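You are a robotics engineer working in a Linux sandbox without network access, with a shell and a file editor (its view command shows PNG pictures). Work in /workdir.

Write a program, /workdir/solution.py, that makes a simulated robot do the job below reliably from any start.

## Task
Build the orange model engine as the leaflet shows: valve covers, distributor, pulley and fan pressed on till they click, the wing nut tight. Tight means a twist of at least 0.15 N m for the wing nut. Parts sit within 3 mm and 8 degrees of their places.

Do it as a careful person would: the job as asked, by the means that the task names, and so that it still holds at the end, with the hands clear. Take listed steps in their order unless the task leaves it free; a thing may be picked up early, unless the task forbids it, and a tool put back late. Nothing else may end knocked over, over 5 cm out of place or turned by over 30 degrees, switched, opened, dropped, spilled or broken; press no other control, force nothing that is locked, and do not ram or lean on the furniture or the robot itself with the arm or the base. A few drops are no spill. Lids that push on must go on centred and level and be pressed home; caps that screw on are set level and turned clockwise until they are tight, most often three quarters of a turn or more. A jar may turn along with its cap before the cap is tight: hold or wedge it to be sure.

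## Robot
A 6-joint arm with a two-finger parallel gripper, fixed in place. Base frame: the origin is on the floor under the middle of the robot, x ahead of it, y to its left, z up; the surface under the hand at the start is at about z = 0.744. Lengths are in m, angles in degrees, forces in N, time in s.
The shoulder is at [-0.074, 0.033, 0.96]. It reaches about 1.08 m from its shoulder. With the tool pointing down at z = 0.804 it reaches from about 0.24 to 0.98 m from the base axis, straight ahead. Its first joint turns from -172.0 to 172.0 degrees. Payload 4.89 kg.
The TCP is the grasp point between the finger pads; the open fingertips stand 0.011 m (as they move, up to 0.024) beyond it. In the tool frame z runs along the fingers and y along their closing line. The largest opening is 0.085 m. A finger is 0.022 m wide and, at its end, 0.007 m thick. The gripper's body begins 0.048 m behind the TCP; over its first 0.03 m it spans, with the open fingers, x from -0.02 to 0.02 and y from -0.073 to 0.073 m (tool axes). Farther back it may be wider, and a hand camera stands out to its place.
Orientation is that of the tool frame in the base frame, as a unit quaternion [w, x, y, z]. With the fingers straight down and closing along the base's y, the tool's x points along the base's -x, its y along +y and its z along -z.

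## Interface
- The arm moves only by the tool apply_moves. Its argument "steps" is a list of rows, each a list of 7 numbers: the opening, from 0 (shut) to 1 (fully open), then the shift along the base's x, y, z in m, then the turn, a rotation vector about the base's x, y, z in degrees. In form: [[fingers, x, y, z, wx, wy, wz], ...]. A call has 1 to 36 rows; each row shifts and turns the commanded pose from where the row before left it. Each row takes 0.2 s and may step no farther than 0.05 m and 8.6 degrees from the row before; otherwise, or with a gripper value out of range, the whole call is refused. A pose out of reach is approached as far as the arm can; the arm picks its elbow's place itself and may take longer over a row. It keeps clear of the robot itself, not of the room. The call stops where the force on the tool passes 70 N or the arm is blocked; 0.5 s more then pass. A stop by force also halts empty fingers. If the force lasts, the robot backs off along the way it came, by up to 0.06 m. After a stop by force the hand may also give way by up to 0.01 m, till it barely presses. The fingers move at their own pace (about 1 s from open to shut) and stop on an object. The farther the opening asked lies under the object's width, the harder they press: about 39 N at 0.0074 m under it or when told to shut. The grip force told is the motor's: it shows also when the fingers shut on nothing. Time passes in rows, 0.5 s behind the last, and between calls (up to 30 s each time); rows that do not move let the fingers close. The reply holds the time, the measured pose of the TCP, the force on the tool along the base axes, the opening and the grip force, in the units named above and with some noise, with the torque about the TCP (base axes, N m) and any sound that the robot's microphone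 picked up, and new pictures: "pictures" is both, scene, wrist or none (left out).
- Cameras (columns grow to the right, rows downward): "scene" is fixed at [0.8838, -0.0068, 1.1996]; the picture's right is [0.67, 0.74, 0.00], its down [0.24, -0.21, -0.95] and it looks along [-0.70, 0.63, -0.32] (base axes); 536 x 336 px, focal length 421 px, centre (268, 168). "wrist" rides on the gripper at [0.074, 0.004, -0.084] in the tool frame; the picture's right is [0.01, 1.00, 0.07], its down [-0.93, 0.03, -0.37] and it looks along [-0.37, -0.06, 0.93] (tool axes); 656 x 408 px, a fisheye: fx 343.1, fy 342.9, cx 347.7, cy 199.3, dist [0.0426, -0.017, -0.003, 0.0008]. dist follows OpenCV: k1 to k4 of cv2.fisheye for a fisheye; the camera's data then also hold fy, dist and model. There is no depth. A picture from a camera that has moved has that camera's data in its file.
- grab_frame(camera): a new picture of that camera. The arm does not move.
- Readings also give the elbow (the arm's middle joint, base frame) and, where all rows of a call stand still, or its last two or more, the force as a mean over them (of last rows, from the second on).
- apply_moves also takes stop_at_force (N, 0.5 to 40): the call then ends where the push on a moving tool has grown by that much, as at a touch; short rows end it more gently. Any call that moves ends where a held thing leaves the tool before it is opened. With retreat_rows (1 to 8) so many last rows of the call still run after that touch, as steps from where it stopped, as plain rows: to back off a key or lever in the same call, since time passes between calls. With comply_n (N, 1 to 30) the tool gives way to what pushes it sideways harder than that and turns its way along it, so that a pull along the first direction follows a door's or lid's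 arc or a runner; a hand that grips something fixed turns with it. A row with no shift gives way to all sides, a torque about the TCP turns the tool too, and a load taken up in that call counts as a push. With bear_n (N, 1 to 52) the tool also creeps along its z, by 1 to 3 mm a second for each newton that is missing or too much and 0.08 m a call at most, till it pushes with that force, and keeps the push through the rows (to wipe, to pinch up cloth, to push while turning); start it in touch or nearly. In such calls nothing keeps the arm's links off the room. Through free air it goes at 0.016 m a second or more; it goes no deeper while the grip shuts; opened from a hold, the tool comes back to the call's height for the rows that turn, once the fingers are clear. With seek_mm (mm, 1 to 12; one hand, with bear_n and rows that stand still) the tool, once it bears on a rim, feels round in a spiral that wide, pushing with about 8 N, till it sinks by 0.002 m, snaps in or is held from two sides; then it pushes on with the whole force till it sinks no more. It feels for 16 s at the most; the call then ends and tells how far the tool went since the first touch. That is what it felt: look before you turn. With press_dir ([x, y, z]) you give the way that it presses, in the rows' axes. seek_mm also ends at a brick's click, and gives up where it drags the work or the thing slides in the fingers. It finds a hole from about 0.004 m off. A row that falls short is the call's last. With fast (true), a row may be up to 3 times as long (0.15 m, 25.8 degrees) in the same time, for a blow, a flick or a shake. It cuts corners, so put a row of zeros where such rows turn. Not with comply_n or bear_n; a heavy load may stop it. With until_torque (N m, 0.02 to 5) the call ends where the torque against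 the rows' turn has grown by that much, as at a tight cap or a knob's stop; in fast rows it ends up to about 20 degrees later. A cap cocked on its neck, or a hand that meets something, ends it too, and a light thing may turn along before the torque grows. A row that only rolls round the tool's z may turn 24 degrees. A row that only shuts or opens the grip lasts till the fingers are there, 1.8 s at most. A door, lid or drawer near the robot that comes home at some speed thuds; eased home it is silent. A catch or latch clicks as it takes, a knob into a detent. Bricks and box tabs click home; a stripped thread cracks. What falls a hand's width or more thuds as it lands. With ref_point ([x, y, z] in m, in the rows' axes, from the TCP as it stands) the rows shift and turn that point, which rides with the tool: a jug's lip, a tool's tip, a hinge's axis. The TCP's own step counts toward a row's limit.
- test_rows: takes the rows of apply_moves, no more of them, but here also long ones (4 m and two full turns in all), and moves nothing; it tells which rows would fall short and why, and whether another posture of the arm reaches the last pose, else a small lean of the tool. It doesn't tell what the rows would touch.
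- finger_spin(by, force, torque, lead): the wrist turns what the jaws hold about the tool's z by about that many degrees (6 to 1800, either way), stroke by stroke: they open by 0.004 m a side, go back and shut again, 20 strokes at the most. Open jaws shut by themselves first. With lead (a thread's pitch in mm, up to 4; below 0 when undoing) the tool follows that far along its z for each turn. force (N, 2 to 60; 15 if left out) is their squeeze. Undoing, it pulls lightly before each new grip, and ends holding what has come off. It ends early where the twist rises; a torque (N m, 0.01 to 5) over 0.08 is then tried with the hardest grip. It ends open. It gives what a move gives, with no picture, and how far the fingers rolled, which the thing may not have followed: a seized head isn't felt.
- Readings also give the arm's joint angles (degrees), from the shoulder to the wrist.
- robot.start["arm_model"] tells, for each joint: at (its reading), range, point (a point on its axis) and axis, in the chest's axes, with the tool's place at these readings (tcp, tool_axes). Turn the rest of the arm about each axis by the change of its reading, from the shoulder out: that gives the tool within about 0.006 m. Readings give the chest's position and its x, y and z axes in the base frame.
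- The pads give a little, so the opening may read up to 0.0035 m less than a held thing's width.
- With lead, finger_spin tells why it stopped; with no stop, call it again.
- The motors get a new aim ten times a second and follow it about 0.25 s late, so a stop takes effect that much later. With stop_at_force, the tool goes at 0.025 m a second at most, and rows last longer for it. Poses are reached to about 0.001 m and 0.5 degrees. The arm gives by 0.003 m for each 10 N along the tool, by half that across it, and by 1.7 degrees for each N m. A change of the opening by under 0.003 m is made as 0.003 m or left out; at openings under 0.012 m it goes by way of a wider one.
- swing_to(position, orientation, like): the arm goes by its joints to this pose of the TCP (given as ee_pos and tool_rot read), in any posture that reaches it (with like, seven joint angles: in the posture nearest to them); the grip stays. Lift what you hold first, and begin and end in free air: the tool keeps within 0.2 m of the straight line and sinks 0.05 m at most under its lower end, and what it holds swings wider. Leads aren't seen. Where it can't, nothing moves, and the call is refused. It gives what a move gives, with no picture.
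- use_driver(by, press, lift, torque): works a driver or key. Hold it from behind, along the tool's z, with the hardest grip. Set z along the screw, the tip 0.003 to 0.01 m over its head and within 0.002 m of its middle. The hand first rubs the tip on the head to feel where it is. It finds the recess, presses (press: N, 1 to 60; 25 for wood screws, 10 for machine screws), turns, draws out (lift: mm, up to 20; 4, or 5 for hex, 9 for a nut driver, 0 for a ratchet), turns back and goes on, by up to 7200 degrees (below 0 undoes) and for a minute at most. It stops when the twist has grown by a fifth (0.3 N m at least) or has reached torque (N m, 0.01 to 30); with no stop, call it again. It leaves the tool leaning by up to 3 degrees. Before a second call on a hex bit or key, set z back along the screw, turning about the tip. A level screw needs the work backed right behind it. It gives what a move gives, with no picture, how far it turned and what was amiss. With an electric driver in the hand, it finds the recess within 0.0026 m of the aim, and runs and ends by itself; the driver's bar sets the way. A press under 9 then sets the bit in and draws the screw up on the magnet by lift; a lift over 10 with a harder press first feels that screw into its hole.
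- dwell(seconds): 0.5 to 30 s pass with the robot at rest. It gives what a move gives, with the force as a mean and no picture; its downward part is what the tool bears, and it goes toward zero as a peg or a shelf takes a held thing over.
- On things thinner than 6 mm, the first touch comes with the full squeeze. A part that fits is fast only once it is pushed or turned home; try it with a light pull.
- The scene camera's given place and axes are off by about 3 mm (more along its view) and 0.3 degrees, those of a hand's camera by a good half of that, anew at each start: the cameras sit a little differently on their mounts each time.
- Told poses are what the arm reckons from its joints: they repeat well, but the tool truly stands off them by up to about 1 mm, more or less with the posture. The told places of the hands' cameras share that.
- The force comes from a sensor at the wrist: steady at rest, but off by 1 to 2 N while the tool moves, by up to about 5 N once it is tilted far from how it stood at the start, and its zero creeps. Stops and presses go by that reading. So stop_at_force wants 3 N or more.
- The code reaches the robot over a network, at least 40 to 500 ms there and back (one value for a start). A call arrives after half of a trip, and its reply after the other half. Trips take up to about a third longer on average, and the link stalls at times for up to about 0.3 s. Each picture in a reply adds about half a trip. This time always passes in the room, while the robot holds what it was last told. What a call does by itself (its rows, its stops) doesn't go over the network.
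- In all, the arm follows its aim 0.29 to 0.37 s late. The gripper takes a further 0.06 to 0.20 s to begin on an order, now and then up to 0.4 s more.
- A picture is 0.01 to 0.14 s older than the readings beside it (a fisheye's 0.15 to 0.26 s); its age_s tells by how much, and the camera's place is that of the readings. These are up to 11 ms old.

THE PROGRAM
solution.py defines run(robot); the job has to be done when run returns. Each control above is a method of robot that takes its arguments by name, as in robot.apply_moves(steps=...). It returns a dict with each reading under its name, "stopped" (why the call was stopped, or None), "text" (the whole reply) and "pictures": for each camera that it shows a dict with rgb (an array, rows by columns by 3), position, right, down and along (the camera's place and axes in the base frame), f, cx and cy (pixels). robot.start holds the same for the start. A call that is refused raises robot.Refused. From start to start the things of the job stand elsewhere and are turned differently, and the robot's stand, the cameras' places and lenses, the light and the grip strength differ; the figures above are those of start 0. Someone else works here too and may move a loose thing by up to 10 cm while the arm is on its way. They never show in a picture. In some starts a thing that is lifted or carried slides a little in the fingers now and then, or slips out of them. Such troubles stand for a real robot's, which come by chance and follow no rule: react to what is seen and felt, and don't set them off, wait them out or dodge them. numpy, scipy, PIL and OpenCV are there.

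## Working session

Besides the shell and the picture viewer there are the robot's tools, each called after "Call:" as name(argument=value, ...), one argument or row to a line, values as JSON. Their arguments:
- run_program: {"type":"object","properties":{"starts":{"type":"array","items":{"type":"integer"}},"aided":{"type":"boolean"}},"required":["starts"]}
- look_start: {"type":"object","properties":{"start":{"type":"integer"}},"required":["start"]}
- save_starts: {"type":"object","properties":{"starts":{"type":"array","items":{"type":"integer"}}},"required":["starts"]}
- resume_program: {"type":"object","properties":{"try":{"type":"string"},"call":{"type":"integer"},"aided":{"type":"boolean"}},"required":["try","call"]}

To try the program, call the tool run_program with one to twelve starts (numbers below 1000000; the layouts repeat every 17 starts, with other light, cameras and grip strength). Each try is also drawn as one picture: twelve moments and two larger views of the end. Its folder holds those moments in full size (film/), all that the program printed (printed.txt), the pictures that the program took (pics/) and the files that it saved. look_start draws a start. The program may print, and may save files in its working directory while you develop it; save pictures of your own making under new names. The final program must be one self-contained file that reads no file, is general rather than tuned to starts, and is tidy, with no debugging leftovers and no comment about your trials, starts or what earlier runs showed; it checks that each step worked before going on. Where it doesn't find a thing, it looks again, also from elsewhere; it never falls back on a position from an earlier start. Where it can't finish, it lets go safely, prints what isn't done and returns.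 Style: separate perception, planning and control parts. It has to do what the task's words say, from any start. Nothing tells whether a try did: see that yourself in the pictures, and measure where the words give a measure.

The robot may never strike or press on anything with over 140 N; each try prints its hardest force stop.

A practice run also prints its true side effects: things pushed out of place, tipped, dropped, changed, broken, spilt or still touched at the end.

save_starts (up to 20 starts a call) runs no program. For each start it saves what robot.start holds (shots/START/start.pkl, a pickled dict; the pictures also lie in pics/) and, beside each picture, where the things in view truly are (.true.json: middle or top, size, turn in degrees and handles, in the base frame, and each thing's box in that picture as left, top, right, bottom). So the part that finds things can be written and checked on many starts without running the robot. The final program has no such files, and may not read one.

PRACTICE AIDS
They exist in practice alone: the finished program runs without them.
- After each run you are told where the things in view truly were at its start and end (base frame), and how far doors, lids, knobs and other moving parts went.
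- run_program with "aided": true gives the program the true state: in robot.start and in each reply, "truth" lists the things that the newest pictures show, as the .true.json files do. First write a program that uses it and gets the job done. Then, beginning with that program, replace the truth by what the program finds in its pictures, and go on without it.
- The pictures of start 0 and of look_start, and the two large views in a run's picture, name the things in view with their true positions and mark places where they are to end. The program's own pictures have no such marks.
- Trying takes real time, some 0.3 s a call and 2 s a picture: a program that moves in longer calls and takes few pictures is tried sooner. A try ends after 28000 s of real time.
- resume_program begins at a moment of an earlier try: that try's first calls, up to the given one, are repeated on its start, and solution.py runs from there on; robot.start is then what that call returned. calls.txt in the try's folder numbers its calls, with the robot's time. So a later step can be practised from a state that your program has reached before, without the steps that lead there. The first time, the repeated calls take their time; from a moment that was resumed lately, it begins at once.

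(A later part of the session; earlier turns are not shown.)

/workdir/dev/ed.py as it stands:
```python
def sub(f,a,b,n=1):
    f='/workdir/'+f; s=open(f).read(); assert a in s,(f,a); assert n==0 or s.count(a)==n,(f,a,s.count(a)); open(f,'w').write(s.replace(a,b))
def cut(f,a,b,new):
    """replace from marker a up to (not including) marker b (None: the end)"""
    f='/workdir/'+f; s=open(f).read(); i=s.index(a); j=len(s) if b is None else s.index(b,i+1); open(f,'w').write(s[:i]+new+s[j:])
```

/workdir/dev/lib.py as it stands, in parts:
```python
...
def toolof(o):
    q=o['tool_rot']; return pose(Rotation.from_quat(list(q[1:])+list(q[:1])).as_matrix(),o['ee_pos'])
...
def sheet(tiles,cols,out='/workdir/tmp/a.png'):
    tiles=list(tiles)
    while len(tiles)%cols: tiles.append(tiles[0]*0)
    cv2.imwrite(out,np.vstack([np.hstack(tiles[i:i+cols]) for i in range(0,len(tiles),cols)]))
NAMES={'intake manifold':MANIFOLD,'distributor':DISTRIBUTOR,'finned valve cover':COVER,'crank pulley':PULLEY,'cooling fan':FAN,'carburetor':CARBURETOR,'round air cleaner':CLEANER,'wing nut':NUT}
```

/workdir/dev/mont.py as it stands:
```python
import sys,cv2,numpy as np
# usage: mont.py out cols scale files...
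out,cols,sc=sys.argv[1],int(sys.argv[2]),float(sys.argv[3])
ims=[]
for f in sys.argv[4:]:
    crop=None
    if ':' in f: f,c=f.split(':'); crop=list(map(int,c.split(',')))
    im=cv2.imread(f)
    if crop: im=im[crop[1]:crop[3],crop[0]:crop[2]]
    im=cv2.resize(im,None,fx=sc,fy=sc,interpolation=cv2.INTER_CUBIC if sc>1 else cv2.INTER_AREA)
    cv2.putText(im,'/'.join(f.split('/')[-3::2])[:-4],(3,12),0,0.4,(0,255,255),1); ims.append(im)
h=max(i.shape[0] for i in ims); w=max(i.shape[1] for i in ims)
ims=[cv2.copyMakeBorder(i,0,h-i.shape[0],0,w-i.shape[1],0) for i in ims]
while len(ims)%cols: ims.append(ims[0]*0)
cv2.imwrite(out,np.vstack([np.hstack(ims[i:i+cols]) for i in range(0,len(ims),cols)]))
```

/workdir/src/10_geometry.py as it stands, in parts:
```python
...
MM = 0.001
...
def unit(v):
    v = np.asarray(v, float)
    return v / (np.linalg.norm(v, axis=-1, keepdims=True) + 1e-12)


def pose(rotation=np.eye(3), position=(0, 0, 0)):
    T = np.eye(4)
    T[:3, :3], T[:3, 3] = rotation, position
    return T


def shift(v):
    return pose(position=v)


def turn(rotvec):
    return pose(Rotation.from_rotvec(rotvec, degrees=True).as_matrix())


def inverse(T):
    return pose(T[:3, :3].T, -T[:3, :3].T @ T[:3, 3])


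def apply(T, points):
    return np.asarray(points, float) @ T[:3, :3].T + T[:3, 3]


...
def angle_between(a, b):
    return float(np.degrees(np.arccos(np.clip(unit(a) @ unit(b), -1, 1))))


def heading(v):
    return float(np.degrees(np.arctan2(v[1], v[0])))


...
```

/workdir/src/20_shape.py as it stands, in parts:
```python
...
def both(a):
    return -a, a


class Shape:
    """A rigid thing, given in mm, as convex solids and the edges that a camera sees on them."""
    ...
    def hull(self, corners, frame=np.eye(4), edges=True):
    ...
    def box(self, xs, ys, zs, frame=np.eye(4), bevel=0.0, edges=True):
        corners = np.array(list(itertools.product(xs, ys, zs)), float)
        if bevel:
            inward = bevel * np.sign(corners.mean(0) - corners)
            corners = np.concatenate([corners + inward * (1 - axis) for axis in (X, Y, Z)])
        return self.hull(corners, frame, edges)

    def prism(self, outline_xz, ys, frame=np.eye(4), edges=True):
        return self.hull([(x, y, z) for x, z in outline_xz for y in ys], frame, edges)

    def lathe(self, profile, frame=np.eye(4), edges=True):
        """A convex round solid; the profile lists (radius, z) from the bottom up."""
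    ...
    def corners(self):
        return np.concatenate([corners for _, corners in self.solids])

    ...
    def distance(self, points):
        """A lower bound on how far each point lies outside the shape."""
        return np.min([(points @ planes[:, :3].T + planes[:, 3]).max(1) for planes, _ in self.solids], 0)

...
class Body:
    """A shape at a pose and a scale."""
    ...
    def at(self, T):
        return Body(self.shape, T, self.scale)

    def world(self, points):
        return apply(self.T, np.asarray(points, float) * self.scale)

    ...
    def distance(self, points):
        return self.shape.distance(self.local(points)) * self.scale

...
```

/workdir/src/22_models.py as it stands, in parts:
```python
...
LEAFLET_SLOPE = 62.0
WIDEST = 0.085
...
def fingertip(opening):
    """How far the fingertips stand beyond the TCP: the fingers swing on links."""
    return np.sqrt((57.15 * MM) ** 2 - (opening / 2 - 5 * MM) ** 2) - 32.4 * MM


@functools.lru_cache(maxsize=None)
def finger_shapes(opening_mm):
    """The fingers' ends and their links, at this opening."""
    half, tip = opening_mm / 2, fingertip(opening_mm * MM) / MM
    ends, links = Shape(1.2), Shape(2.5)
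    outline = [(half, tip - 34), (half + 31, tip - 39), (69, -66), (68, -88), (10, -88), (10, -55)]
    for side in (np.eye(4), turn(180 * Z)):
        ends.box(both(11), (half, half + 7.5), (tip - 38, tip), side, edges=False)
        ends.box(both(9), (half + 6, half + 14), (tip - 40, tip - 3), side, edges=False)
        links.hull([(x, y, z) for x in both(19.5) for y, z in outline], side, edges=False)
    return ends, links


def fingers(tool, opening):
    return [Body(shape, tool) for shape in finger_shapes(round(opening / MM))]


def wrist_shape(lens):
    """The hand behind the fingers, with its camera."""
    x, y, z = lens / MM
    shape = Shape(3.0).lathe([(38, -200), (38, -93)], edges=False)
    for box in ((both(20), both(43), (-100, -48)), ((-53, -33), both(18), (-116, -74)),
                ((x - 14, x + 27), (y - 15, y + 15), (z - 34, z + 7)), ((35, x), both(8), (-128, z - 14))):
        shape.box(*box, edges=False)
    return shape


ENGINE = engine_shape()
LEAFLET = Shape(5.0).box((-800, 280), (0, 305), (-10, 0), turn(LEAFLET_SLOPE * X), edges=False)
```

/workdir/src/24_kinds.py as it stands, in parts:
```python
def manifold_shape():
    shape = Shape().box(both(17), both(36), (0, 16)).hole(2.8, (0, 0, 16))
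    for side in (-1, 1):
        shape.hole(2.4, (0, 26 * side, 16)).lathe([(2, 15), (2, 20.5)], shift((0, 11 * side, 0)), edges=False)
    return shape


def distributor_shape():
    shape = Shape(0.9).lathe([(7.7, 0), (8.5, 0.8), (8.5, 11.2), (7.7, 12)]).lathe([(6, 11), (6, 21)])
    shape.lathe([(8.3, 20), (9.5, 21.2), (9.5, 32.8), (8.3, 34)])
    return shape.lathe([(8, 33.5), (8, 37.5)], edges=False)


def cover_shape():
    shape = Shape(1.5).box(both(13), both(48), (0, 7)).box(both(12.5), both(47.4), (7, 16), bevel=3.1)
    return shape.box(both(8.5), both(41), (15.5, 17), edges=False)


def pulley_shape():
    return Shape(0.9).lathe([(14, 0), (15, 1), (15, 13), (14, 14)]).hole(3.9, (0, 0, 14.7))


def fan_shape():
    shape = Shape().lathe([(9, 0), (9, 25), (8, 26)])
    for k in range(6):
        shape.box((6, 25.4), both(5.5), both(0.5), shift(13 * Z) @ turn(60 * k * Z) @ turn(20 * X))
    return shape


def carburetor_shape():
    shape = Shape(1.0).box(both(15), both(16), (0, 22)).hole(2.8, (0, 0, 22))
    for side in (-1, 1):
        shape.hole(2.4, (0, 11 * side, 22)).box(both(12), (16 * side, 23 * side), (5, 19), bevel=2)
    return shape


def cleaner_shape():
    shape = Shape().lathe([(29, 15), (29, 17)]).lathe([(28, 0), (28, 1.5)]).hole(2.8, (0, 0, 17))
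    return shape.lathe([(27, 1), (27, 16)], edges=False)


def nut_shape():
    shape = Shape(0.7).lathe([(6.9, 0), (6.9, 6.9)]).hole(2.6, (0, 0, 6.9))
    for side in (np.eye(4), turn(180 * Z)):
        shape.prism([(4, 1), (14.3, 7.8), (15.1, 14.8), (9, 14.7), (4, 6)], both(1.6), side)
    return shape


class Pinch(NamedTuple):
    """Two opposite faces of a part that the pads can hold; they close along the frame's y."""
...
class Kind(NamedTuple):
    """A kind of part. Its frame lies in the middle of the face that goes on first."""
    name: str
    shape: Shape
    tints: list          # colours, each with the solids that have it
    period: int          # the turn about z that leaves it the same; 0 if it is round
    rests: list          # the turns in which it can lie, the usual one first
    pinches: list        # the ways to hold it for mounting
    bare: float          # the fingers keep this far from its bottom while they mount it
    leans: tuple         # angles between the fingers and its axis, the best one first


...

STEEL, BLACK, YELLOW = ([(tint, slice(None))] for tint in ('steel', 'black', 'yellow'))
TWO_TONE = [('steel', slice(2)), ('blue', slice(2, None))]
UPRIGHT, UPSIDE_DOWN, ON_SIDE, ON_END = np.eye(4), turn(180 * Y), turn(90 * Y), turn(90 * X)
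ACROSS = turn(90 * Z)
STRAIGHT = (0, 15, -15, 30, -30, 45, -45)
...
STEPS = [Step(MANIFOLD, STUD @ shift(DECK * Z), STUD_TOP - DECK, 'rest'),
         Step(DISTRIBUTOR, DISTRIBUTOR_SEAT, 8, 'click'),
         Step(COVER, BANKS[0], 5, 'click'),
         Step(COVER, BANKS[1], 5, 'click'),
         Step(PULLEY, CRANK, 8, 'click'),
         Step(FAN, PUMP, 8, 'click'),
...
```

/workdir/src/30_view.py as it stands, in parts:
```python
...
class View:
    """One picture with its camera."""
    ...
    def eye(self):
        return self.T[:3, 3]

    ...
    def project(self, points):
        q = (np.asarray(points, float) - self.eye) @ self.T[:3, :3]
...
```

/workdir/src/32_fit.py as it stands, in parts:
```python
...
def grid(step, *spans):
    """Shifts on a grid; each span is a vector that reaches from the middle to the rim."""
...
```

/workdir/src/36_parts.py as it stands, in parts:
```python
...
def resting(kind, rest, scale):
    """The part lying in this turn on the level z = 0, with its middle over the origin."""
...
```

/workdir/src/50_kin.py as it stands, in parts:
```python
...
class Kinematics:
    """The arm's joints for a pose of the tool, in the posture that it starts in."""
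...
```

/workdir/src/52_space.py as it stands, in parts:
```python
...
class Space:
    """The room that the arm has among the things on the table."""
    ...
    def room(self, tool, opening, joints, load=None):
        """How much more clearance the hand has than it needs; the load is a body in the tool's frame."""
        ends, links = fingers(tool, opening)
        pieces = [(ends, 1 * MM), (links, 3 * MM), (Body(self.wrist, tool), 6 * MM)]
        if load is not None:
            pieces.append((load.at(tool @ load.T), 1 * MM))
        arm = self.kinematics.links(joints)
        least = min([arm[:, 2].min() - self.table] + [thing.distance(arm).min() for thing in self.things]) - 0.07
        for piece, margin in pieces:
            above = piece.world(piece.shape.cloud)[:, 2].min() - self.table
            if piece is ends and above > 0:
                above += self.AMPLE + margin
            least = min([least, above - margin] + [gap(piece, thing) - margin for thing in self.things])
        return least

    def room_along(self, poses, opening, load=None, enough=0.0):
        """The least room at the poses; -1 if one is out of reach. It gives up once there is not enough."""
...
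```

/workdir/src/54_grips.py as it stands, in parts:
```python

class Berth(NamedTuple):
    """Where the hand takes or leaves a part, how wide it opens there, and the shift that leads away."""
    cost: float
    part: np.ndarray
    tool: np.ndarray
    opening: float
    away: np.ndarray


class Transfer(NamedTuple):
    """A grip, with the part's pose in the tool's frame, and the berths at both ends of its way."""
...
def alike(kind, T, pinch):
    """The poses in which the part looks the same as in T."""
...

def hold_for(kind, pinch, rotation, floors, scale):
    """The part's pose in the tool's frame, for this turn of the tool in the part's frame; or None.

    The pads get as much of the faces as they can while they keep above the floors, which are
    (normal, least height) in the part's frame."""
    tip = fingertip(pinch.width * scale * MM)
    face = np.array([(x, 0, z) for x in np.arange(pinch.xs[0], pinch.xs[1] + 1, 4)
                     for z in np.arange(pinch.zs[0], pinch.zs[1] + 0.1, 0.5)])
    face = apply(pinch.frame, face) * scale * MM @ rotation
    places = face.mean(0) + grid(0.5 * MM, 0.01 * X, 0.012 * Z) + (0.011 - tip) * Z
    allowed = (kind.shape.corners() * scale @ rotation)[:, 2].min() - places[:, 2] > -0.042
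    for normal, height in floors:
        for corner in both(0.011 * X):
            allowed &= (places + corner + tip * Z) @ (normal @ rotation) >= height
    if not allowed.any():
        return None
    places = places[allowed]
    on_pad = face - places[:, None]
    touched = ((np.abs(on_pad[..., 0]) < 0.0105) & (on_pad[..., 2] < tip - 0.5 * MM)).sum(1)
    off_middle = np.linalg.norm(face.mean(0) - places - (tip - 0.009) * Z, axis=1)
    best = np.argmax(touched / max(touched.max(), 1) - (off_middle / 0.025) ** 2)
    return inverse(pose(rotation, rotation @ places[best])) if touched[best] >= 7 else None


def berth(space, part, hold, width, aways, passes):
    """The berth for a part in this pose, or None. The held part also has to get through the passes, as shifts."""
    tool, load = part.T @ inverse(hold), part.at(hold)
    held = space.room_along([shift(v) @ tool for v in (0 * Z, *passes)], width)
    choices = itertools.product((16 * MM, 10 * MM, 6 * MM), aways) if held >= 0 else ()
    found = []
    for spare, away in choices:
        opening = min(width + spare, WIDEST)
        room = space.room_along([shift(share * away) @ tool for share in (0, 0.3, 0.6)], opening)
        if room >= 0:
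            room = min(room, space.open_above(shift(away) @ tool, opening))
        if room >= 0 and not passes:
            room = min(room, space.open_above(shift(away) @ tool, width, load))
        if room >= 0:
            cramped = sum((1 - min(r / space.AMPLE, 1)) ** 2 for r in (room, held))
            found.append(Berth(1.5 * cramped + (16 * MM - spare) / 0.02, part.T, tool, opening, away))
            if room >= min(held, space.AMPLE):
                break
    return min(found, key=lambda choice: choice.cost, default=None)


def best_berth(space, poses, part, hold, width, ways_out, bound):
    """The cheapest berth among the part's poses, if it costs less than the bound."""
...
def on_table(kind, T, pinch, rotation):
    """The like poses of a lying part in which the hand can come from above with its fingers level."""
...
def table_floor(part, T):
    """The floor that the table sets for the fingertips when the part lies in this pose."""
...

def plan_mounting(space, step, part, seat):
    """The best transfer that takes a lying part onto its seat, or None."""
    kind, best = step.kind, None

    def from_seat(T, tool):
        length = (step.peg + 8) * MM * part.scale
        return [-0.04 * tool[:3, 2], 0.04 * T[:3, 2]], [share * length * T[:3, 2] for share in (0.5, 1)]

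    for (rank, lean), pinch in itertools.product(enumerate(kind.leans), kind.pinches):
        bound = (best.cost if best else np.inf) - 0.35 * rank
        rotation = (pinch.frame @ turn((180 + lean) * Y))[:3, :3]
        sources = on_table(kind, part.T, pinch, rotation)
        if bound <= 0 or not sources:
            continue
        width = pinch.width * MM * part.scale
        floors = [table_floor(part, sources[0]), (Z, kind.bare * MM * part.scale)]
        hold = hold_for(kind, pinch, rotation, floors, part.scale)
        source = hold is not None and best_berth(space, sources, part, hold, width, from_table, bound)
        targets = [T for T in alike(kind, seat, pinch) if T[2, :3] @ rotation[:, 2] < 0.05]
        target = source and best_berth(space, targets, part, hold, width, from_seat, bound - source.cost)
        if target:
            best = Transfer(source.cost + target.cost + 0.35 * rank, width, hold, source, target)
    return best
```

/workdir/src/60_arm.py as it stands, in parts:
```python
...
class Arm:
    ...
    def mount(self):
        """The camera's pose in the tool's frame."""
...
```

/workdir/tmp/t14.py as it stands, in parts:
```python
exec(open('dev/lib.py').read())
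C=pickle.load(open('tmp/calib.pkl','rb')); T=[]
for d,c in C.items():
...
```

View /workdir/tmp/a.png

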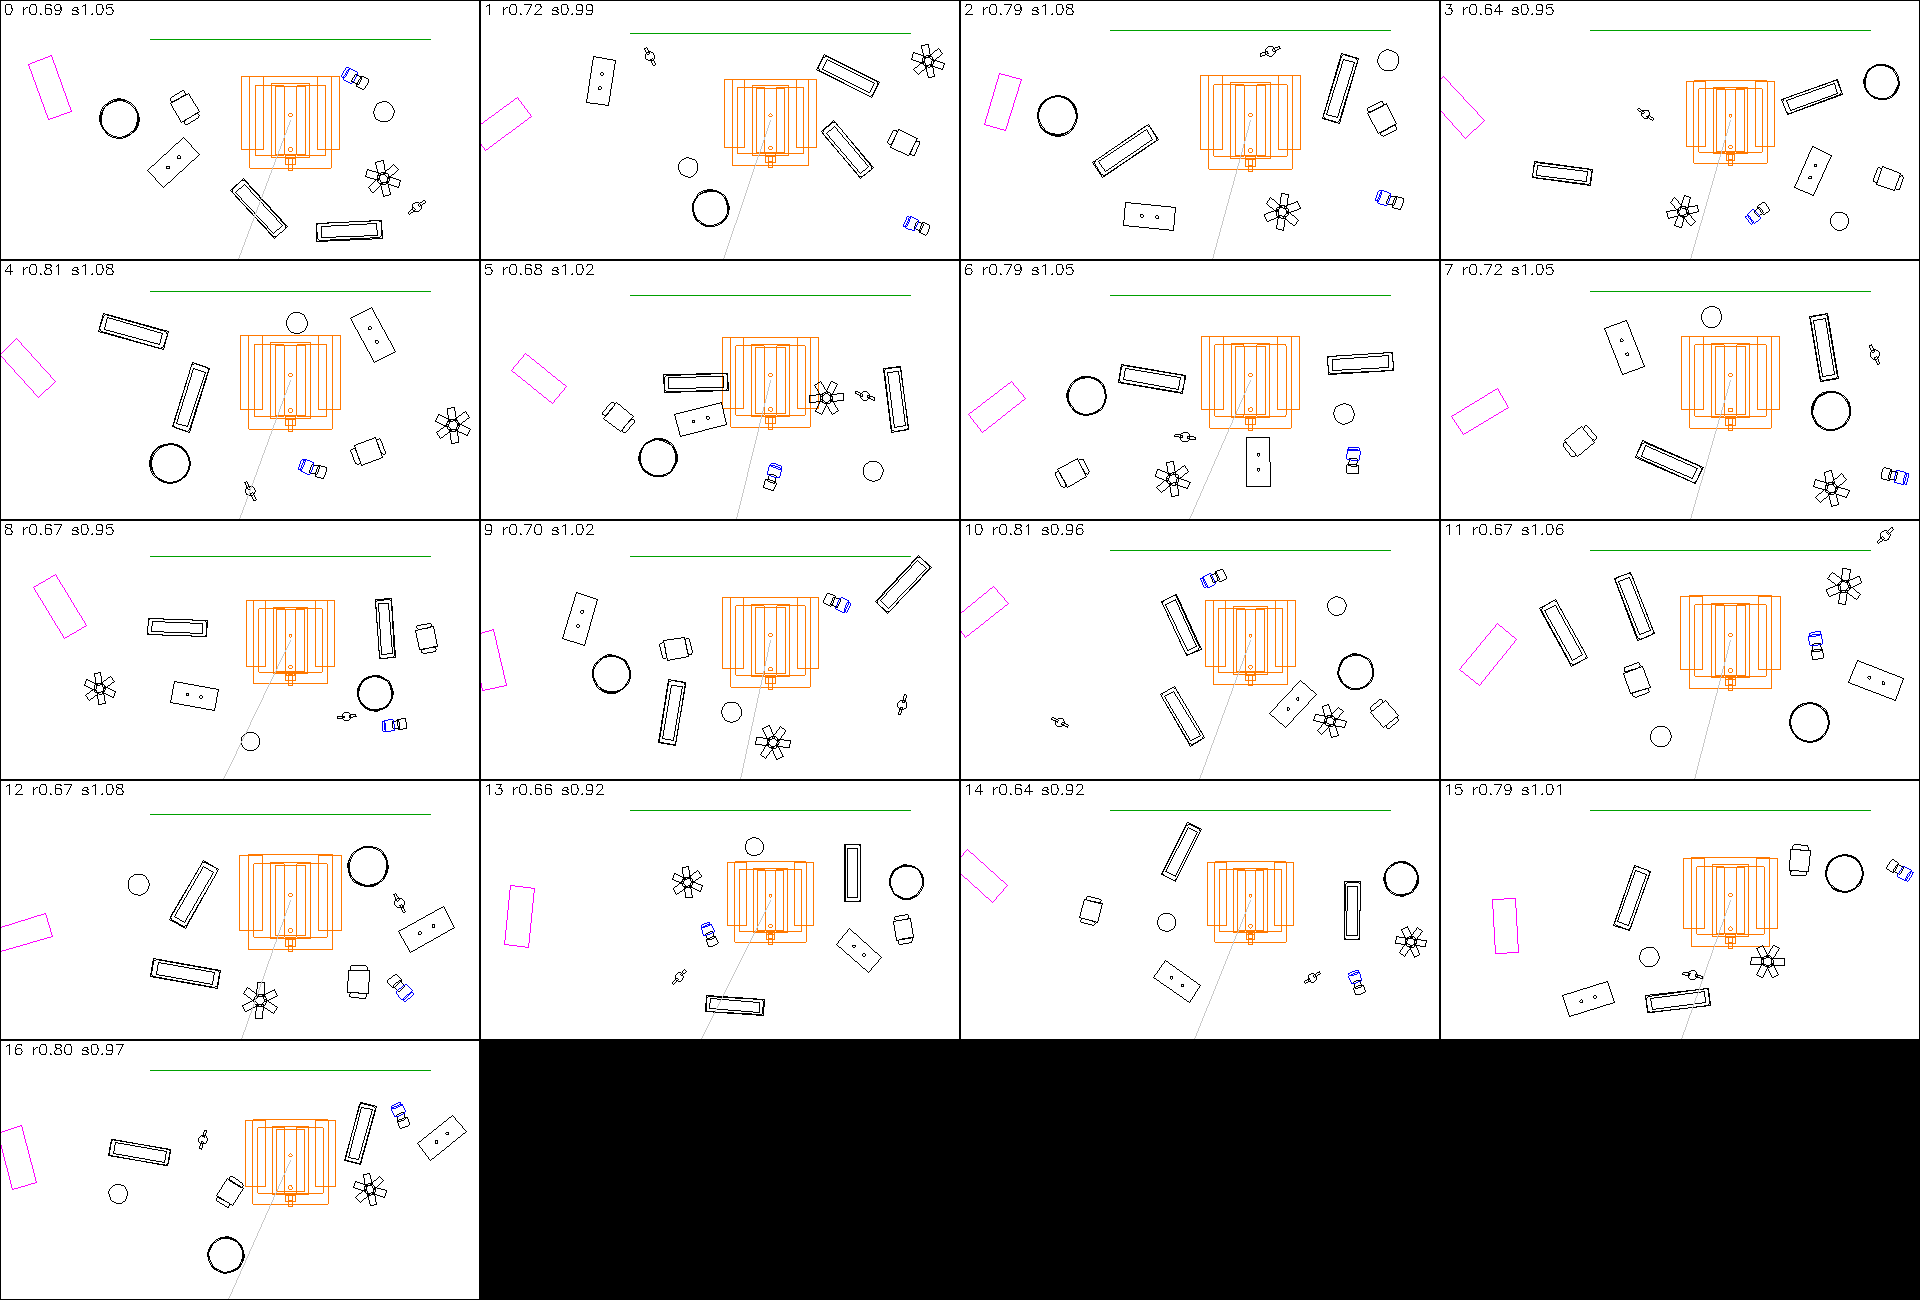

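```bash
cd /workdir && ls runs/006_start3 runs/006_start3/pics | head -40; python - <<'EOF'
exec(open('dev/lib.py').read())
L=pickle.load(open('runs/006_start3/log.pkl','rb'))
T=[]
for o in L:
    if o.get('pictures') and 'scene' in o['pictures']:
        v=View(o['pictures']['scene']); t=toolof(o); print(o.get('tag'),o['opening'],np.linalg.norm(v.eye-t[:3,3]))
        if np.linalg.norm(v.eye-t[:3,3])>.6: continue
        u=v.project(apply(t,(0.01,0,-.06))); k=2.2*np.linalg.norm(v.eye-t[:3,3])/.4
        M=np.array([[k,0,300-k*u[0]],[0,k,300-k*u[1]]]); im=cv2.warpAffine((255*(v.rgb[...,::-1]/255)**.6).astype(np.uint8),M,(600,600),flags=cv2.INTER_CUBIC)
        for b in fingers(t,o['opening'])+[Body(wrist_shape(np.array([.074,.004,-.084])),t)]:
            for _,cs in b.shape.solids: cv2.polylines(im,[cv2.convexHull((v.project(b.world(cs))*k+M[:,2]).astype(np.int32))],True,(0,255,0),1)
        T.append(im)
sheet(T[:6],3)
EOF
```

```text
runs/006_start3:
calls.txt
film
film.png
log.pkl
pics
printed.txt
solution.py

runs/006_start3/pics:
000_scene.json
000_scene.png
000_wrist.json
000_wrist.png
002_scene.json
002_scene.png
002_wrist.json
002_wrist.png
003_scene.json
003_scene.png
003_wrist.json
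003_wrist.png
004_scene.json
004_scene.png
004_wrist.json
004_wrist.png
005_scene.json
005_scene.png
005_wrist.json
005_wrist.png
006_scene.json
006_scene.png
006_wrist.json
006_wrist.png
None 0.0852 0.46540429735875877
None 0.0852 0.46567169765833955
None 0.0336 0.46562873622662077
None 0.0 0.46562873622662077
None 0.034 0.465450684820637
```

View /workdir/tmp/a.png

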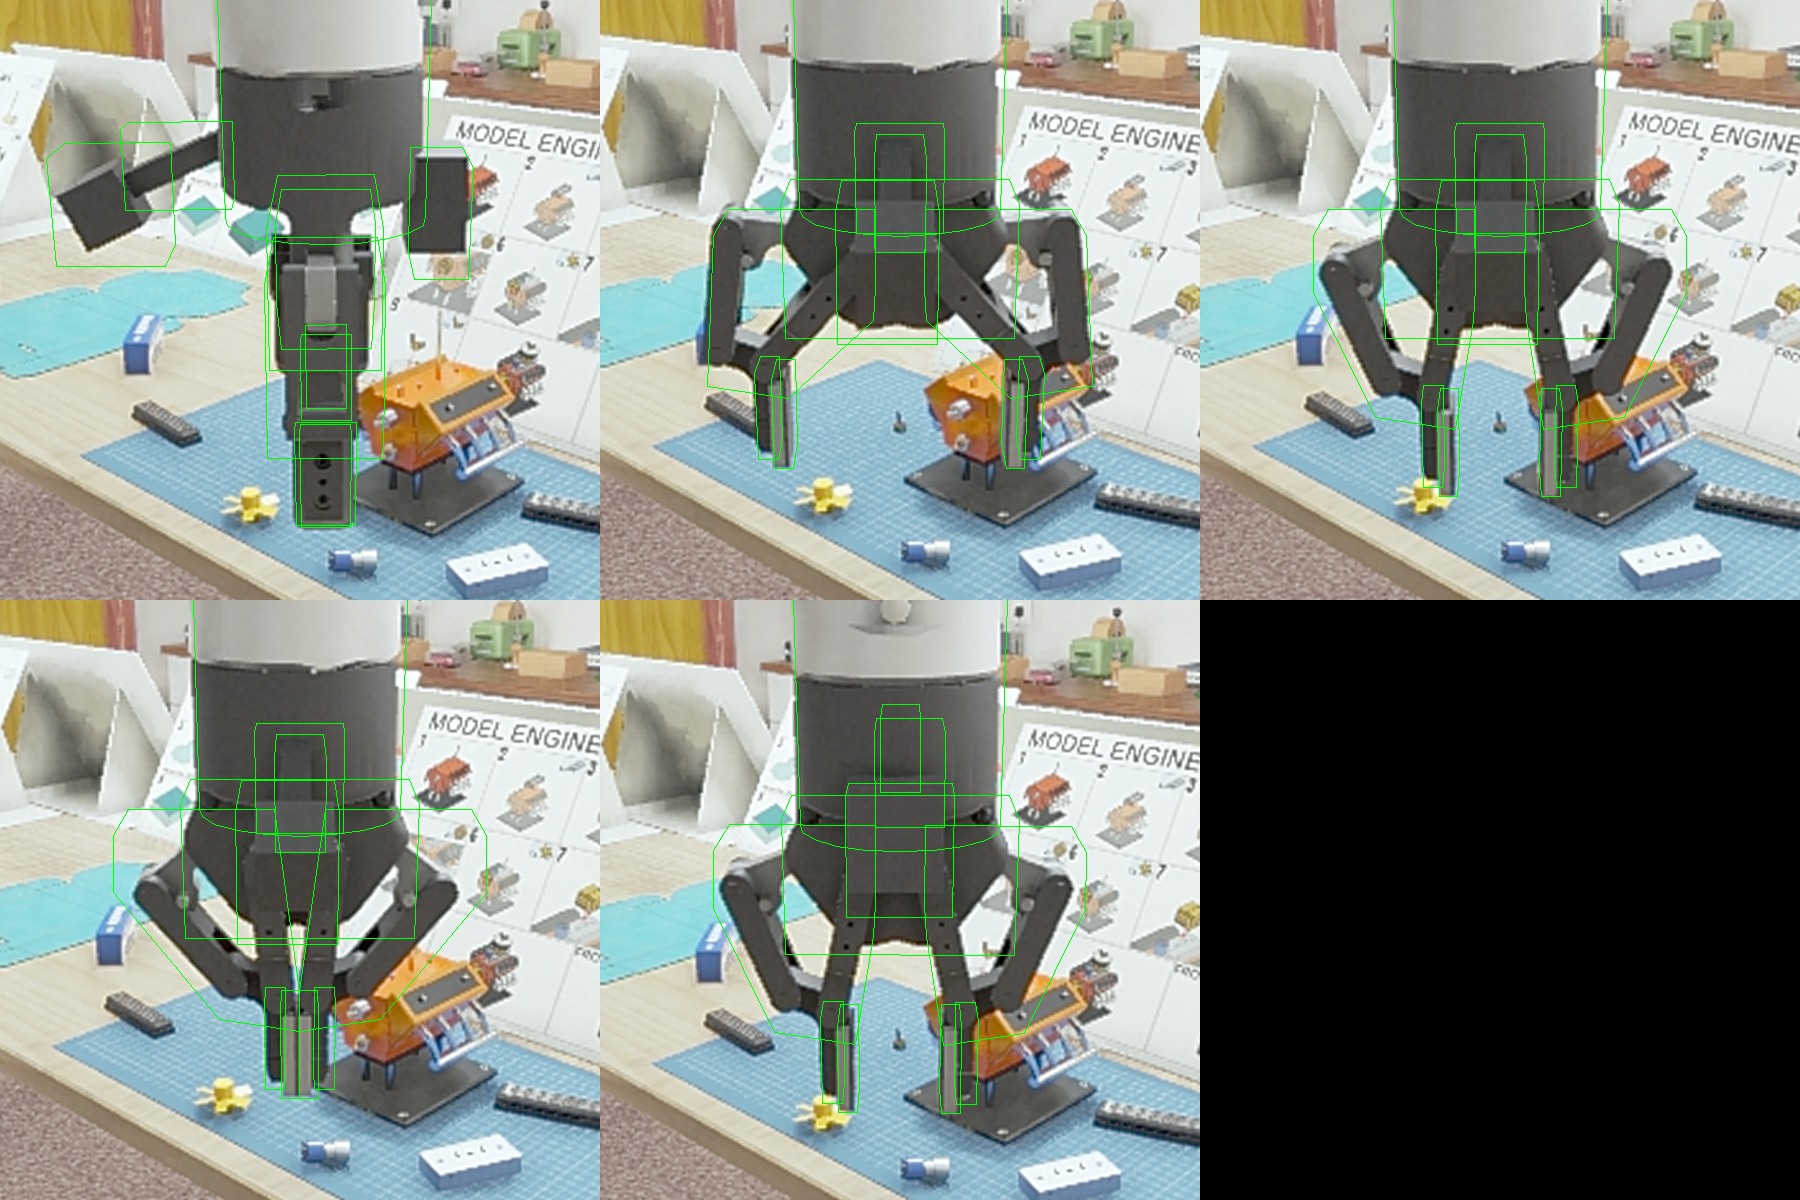

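```bash
cd /workdir && python - <<'EOF'
exec(open('/workdir/dev/ed.py').read())
cut('src/22_models.py','@functools.lru_cache','def fingers(','''@functools.lru_cache(maxsize=None)
def finger_shapes(opening_mm):
    """The fingers' ends and their links, at this opening."""
    half, tip = opening_mm / 2, fingertip(opening_mm * MM) / MM
    crank = np.radians(39 - 0.54 * opening_mm)
    knuckles = [(30.6 + 31.7 * np.cos(crank), -83.5 + 31.7 * np.sin(crank)), (half + 25.5, tip - 51), (36, -86)]
    outer = [(y + 6.5 * np.cos(a), z + 6.5 * np.sin(a)) for y, z in knuckles for a in np.arange(8) * np.pi / 4]
    inner = [(half + 1, tip - 39), (half + 14, tip - 39), (half + 14, tip - 49), (19, -80), (7, -80), (7, -70)]
    ends, links = Shape(1.2), Shape(2.5)
    for side in (np.eye(4), turn(180 * Z)):
        ends.box(both(11), (half, half + 7.5), (tip - 38, tip), side, edges=False)
        ends.box(both(9), (half + 6, half + 14), (tip - 40, tip - 3), side, edges=False)
        links.hull([(x, y, z) for x in both(14) for y, z in outer + inner[1:2]], side, edges=False)
        links.hull([(x, y, z) for x in both(19.5) for y, z in inner], side, edges=False)
    return ends, links


''')
cut('src/22_models.py','def wrist_shape','ENGINE = ','''def wrist_shape(mount):
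    """The hand behind the fingers, with its camera on this mount."""
    camera = pose(mount[:3, :3], mount[:3, 3] / MM)
    x, _, z = apply(camera, -12 * Z)
    palm = [(side * y, z) for y, z in ((18, -52), (43, -80), (38, -100)) for side in (-1, 1)]
    shape = Shape(3.0).lathe([(38, -200), (38, -93)], edges=False)
    shape.hull([(x, y, z) for x in both(20) for y, z in palm], edges=False)
    shape.prism([(35, -129), (35, -112), (x, z + 7), (x, z - 7)], both(12), edges=False)
    shape.box((-53, -33), both(18), (-116, -76), edges=False)
    return shape.box(both(13), both(13), (-26, 1), camera, edges=False)


''')
sub('src/22_models.py',"LEAFLET = Shape(5.0).box((-800, 280), (0, 305), (-10, 0), turn(LEAFLET_SLOPE * X), edges=False)",
"LEAFLET = Shape(5.0).box((-1000, 0), (0, 305), (-10, 0), turn(LEAFLET_SLOPE * X), edges=False)")
sub('src/52_space.py','(links, 3 * MM), (Body(self.wrist, tool), 6 * MM)','(links, 2.5 * MM), (Body(self.wrist, tool), 4 * MM)')
sub('src/24_kinds.py',"    bare: float ","    spares: list         # further ways to hold it, to lay it down anew\n    bare: float ")
cut('src/24_kinds.py','ACROSS = ','STEPS = ','''ALONG, ACROSS, FLAT = np.eye(4), turn(90 * Z), turn(90 * X)
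STRAIGHT = (0, 15, -15, 30, -30, 45, -45)
SLANTED = (45, 35, 25, 15, -45, -35, -25, -15)

MANIFOLD = Kind('intake manifold', manifold_shape(), STEEL, 180, [UPRIGHT],
                [Pinch(ACROSS, 34, both(36), (0, 16))],
                [Pinch(ACROSS, 34, xs, (0, 16)) for xs in ((-36, -16), (16, 36))] + [Pinch(ALONG, 72, both(16), (0, 16))],
                7.5, STRAIGHT)
DISTRIBUTOR = Kind('distributor', distributor_shape(), TWO_TONE, 0, [turn(87 * Y)],
                   [Pinch(ACROSS, 19, (0, 0), (21, 33))],
                   [Pinch(ACROSS, 17, (0, 0), (1, 11)), *face_pinches(34, 6)],
                   10, (60, 70, -45, -60, 80, -75, -35))
COVER = Kind('valve cover', cover_shape(), BLACK, 180, [UPRIGHT],
             [Pinch(ACROSS, 26, both(48), (0, 14))],
             [Pinch(ACROSS, 26, xs, (0, 14)) for xs in ((-48, -28), (28, 48), (-36, -4), (4, 36))],
             3.0, STRAIGHT)
PULLEY = Kind('pulley', pulley_shape(), YELLOW, 0, [UPRIGHT],
              [Pinch(ACROSS, 30, (0, 0), (1, 13))], [], 1.5, SLANTED)
FAN = Kind('fan', fan_shape(), YELLOW, 60, [UPRIGHT],
           [Pinch(turn(a * Z), 18, (0, 0), (16, 26)) for a in range(0, 60, 15)], [], 16.5, SLANTED)
CARBURETOR = Kind('carburetor', carburetor_shape(), YELLOW, 180, [UPRIGHT],
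                  [Pinch(ACROSS, 30, both(16), (0, 22))], [Pinch(ALONG, 46, both(10), (7, 17))], 6, STRAIGHT)
CLEANER = Kind('air cleaner', cleaner_shape(), STEEL, 0, [UPRIGHT],
               [Pinch(ACROSS, 58, (0, 0), (0, 17))], [], 2.5, STRAIGHT)
NUT = Kind('wing nut', nut_shape(), YELLOW, 180, [UPRIGHT],
           [Pinch(ALONG, 13.8, (0, 0), (0, 7))], [Pinch(ACROSS, 30, (0, 0), (8, 15))], 1.5, (0,))

''')
sub('src/24_kinds.py','STEEL, BLACK, YELLOW =','''def face_pinches(height, half):
    """The pinches across a part's bottom and top."""
    return [Pinch(shift(height / 2 * Z) @ turn(a * X), height, both(half), both(half)) for a in both(90)]


STEEL, BLACK, YELLOW =''')
sub('src/24_kinds.py','ALONG, ACROSS, FLAT = np.eye(4), turn(90 * Z), turn(90 * X)','ALONG, ACROSS = np.eye(4), turn(90 * Z)')
cut('src/54_grips.py','def hold_for','def berth(','''def hold_for(part, pinch, rotation, floors):
    """The part's pose in the tool's frame, for this turn of the tool in the part's frame; or None.

    The pads get as much of the faces as they can while they keep above the floors, which are
    (normal, least height) in the part's frame."""
    half = pinch.width / 2 * part.scale * MM
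    tip = fingertip(2 * half)
    faces = np.array([[(x, y, z) for x in np.arange(pinch.xs[0], pinch.xs[1] + 1, 4)
                       for z in np.arange(pinch.zs[0], pinch.zs[1] + 0.1, 0.5)] for y in both(pinch.width / 2)])
    faces = apply(pinch.frame, faces) * part.scale * MM @ rotation
    centre = faces.mean((0, 1))
    places = centre + PAD_SHIFTS + (0.011 - tip) * Z
    allowed = (part.shape.corners() * part.scale @ rotation)[:, 2].min() - places[:, 2] > -0.042
    for (normal, height), x, y in itertools.product(floors, both(0.011), both(half + 0.01)):
        allowed &= (places + (x, y, tip)) @ (normal @ rotation) >= height
    if not allowed.any():
        return None
    places = places[allowed]
    on_pad = faces - places[:, None, None]
    touched = ((np.abs(on_pad[..., 0]) < 0.0105) & (on_pad[..., 2] < tip - 0.5 * MM)).sum(2).min(1)
    off_middle = np.linalg.norm(centre - places - (tip - 0.009) * Z, axis=1)
    best = np.argmax(touched / max(touched.max(), 1) - (off_middle / 0.025) ** 2)
    return inverse(pose(rotation, rotation @ places[best])) if touched[best] >= 7 else None


''')
sub('src/54_grips.py','class Berth(','PAD_SHIFTS = grid(0.5 * MM, 0.01 * X, 0.012 * Z)\n\n\nclass Berth(')
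cut('src/54_grips.py','def plan_mounting',None,'''def plan_transfer(space, kind, part, grips, goals):
    """The best transfer of a lying part, or None.

    The grips are (cost, pinch, turn of the tool in the pinch's frame). For a grip, goals gives the
    poses in which the part may end, the floor for the fingertips there, and the ways out."""
    best = None
    for cost, pinch, T in sorted(grips, key=lambda grip: grip[0]):
        bound = (best.cost if best else np.inf) - cost
        rotation, width = (pinch.frame @ T)[:3, :3], pinch.width * MM * part.scale
        sources = on_table(kind, part.T, pinch, rotation)
        if bound <= 0 or not sources or width > WIDEST - 5 * MM:
            continue
        targets, floor, ways_out = goals(pinch, rotation)
        hold = hold_for(part, pinch, rotation, [table_floor(part, sources[0]), floor]) if targets else None
        source = hold is not None and best_berth(space, sources, part, hold, width, from_table, bound)
        target = source and best_berth(space, targets, part, hold, width, ways_out, bound - source.cost)
        if target:
            best = Transfer(cost + source.cost + target.cost, width, hold, source, target)
            if source.cost < 1:
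                break
    return best


def plan_mounting(space, step, part, seat):
    """The best transfer that takes a lying part onto its seat, or None."""
    kind, length = step.kind, (step.peg + 8) * MM * part.scale

    def from_seat(T, tool):
        return [-0.04 * tool[:3, 2], 0.04 * T[:3, 2]], [share * length * T[:3, 2] for share in (0.5, 1)]

    def goals(pinch, rotation):
        targets = [T for T in alike(kind, seat, pinch) if T[2, :3] @ rotation[:, 2] < 0.05]
        return targets, (Z, kind.bare * MM * part.scale), from_seat

    grips = [(0.5 * rank, pinch, turn((180 + lean) * Y))
             for rank, lean in enumerate(kind.leans) for pinch in kind.pinches]
    return plan_transfer(space, kind, part, grips, goals)


def plan_laying(space, kind, part, rest, spot):
    """The best transfer that lays a part down at the spot in this turn, its top toward the robot; or None."""
    lying = resting(kind, rest, part.scale).T
    poses = [shift(spot) @ turn(yaw * Z) @ lying for yaw in range(0, 360, 30)]
    poses = [T for T in poses if abs(T[2, 2]) > 0.9 or T[:3, 2] @ unit(spot * [1, 1, 0]) < -0.45]

    def goals(pinch, rotation):
        targets = [S for T in poses for S in on_table(kind, T, pinch, rotation)[:1]]
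        return targets, table_floor(part, targets[0]) if targets else None, from_table

    def lean_on_table(pinch, T):
        rotation = (pinch.frame @ T)[:3, :3]
        return 1 + min(S[2, :3] @ rotation[:, 2] for S in alike(kind, part.T, pinch))

    turns = [(abs(tilt) / 8, turn(lean * Y) @ turn(tilt * X)) for lean in range(0, 360, 9) for tilt in (0, 5, -5, 11, -11)]
    grips = [(cost + 0.4 * (rank >= len(kind.pinches)) + 2 * lean_on_table(pinch, T), pinch, T)
             for rank, pinch in enumerate(kind.pinches + kind.spares) for cost, T in turns]
    return plan_transfer(space, kind, part, grips, goals)


def free_spots(space, spots):
    """The spots in the order of the room around them."""
    room = np.min([thing.distance(spots + z * Z) - 0.8 * z for thing in space.things for z in (0.01, 0.07)], 0)
    return spots[np.argsort(-room)]
''')
EOF
cat > tmp/t13.py <<'EOF'
exec(open('dev/lib.py').read())
from multiprocessing import Pool
C=pickle.load(open('tmp/calib.pkl','rb'))
def one(d):
    c=C[d]; E=Body(ENGINE,c['T'],c['s']); kin=Kinematics(c['start']); W=wrist_shape(c['mount'])
    lf=[t for t in c['truth'] if 'leaflet' in t['name']][0]; lx=apply(inverse(E.T),lf['centre'])[0]+.215
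    loose=[(NAMES[n],Body(NAMES[n].shape,T,c['s'])) for n,T in c['parts']]; fixed=[E,Body(LEAFLET,E.T@shift(c['leaf']*Y+lx*X))]
    out=d[14:]; t0=time.time()
    for st in STEPS:
        i=[k is st.kind for k,_ in loose].index(True); b=loose.pop(i)[1]
        seat=E.T@pose(st.seat[:3,:3],st.seat[:3,3]*MM*E.scale)
        sp=Space(kin,W,E.T[2,3],fixed+[x for _,x in loose])
        tr=plan_mounting(sp,st,b,seat); fixed.append(b.at(seat)); pre=''
        if not tr or tr.source.cost>1.6:
            t1=time.time(); spot=free_spots(sp,apply(E.T,grid(.02,.2*X,.04*Y)-.08*Y))[0]
            tl=plan_laying(sp,st.kind,b,st.kind.rests[0],spot)
            pre='(direct %s; lay %s %.0fs)'%(tr and round(tr.source.cost,1), 'NONE!!!!!' if not tl else 'w%.0f lean %.0f tilt %.0f c%.1f room %.1f'%(tl.width*1e3,angle_between(-tl.source.tool[:3,2],Z),np.degrees(tl.source.tool[2,1]),tl.source.cost,1e3*sp.room_along([tl.source.tool],tl.source.opening)),time.time()-t1)
            if tl: tr=plan_mounting(sp,st,b.at(tl.target.part),seat)
        if pre: out+='\n    %s '%st.kind.name.split()[-1][:3]+pre+('%3.0f %.1f+%.1f'%(np.degrees(np.arctan2(tr.hold[0,2],-tr.hold[2,2])),tr.source.cost,tr.target.cost) if tr else 'NONE!!!!!!!')
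    return out+' %.0fs'%(time.time()-t0)
with Pool(2) as p:
    for o in p.imap(one,[d for d in C if len(sys.argv)<2 or d[14:] in sys.argv[1:]]): print(o,flush=True)
EOF
OMP_NUM_THREADS=1 timeout 560 python tmp/t13.py
```

```text
0
    dis (direct None; lay w18 lean 12 tilt 0 c1.0 room 3.7 12s) 60 0.1+1.2 18s
1 8s
2
    cov (direct None; lay w28 lean 0 tilt 0 c0.5 room 6.4 2s) -0 0.0+2.3
    nut (direct None; lay NONE!!!!! 2s)NONE!!!!!!! 9s
3 9s
4
    man (direct 2.3; lay w37 lean 36 tilt 0 c0.8 room 4.5 4s) -0 0.0+1.7
    pul (direct None; lay NONE!!!!! 29s)NONE!!!!!!! 46s
5
    cov (direct 2.4; lay w27 lean 0 tilt 0 c0.0 room 11.5 5s) -0 0.0+2.4 19s
6
    nut (direct None; lay w15 lean 18 tilt 0 c0.4 room 5.7 1s) -0 0.0+2.3 8s
7
    pul (direct 2.4; lay w32 lean 10 tilt -5 c1.3 room 3.6 26s) 45 0.3+1.6 37s
8
    dis (direct 3.3; lay w16 lean 3 tilt -0 c0.4 room 4.6 3s) 60 0.1+1.6 16s
9 6s
10
    man (direct 3.0; lay w69 lean 9 tilt 0 c0.2 room 6.5 2s) -0 0.1+1.7
    dis (direct None; lay w33 lean 13 tilt -8 c0.7 room 4.9 41s) 60 0.2+1.5
    cov (direct None; lay w25 lean 9 tilt 0 c0.5 room 5.5 2s) -0 0.0+2.6 55s
11
    nut (direct None; lay NONE!!!!! 2s)NONE!!!!!!! 11s
12 9s
13
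    dis (direct 2.9; lay w31 lean 30 tilt -3 c0.6 room 9.4 1s) 60 0.4+1.7
    pul (direct None; lay w28 lean 19 tilt -5 c0.8 room 5.3 13s) 45 0.3+2.0 37s
14
    cov (direct 2.3; lay w24 lean 0 tilt 0 c0.8 room 3.8 1s) -0 0.0+2.7 9s
15
    car (direct None; lay w47 lean 18 tilt 0 c0.3 room 13.0 1s) -0 0.1+0.2
    nut (direct None; lay w14 lean 36 tilt 0 c0.8 room 5.8 3s) -0 0.0+2.4 14s
16
    dis (direct None; lay w18 lean 3 tilt -0 c0.6 room 4.9 1s) 60 0.3+1.5
    cov (direct None; lay w25 lean 0 tilt 0 c0.6 room 4.9 1s) -0 0.0+2.5 11s
```

```bash
cd /workdir && python - <<'EOF'
exec(open('dev/lib.py').read())
C=pickle.load(open('tmp/calib.pkl','rb'))
for d,c in C.items():
    lf=[t for t in c['truth'] if 'leaflet' in t['name']][0]
    print(d[14:],apply(inverse(c['T']),lf['centre']),lf.get('size'),lf.get('foot_top_z'),round(lf.get('yaw',0)-heading(c['T'][:3,0]),1),end=' | ')
EOF
python dev/mont.py tmp/a.png 2 1.3 runs/007_start11/pics/000_scene.png $(ls runs/007_start11/pics/*wrist.png | sed -n 5p) runs/007_start4/pics/000_scene.png  $(ls runs/007_start4/pics/*wrist.png | sed -n 6p)
```

```text
0 [0.047 0.22  0.131] [0.42, 0.193, 0.265] [0.744, 1.009] 0.6 | 1 [0.013 0.229 0.131] [0.42, 0.193, 0.265] [0.745, 1.011] 0.0 | 2 [0.001 0.233 0.131] [0.42, 0.193, 0.265] [0.743, 1.008] 0.3 | 3 [0.    0.234 0.131] [0.42, 0.193, 0.265] [0.735, 1.001] -0.1 | 4 [0.    0.233 0.131] [0.42, 0.193, 0.265] [0.746, 1.012] 0.3 | 5 [-0.044  0.226  0.131] [0.42, 0.193, 0.265] [0.746, 1.012] 1.5 | 6 [-0.003  0.227  0.13 ] [0.42, 0.193, 0.265] [0.746, 1.011] 0.3 | 7 [-0.008  0.232  0.131] [0.42, 0.193, 0.265] [0.733, 0.998] -0.7 | 8 [0.014 0.225 0.132] [0.42, 0.193, 0.265] [0.736, 1.002] -1.2 | 9 [-0.054  0.225  0.131] [0.42, 0.193, 0.265] [0.734, 0.999] -1.4 | 10 [-0.001  0.234  0.132] [0.42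, 0.193, 0.265] [0.739, 1.004] -0.3 | 11 [-0.     0.234  0.131] [0.42, 0.193, 0.265] [0.737, 1.002] 0.0 | 12 [-0.015  0.229  0.131] [0.42, 0.193, 0.265] [0.749, 1.015] -1.1 | 13 [-0.001  0.234  0.131] [0.42, 0.193, 0.265] [0.741, 1.006] 0.0 | 14 [0.    0.234 0.132] [0.42, 0.193, 0.265] [0.743, 1.008] 0.3 | 15 [-0.001  0.234  0.131] [0.42, 0.193, 0.265] [0.733, 0.999] 0.0 | 16 [-0.     0.234  0.132] [0.42, 0.193, 0.265] [0.738, 1.003] -0.2 | 
```

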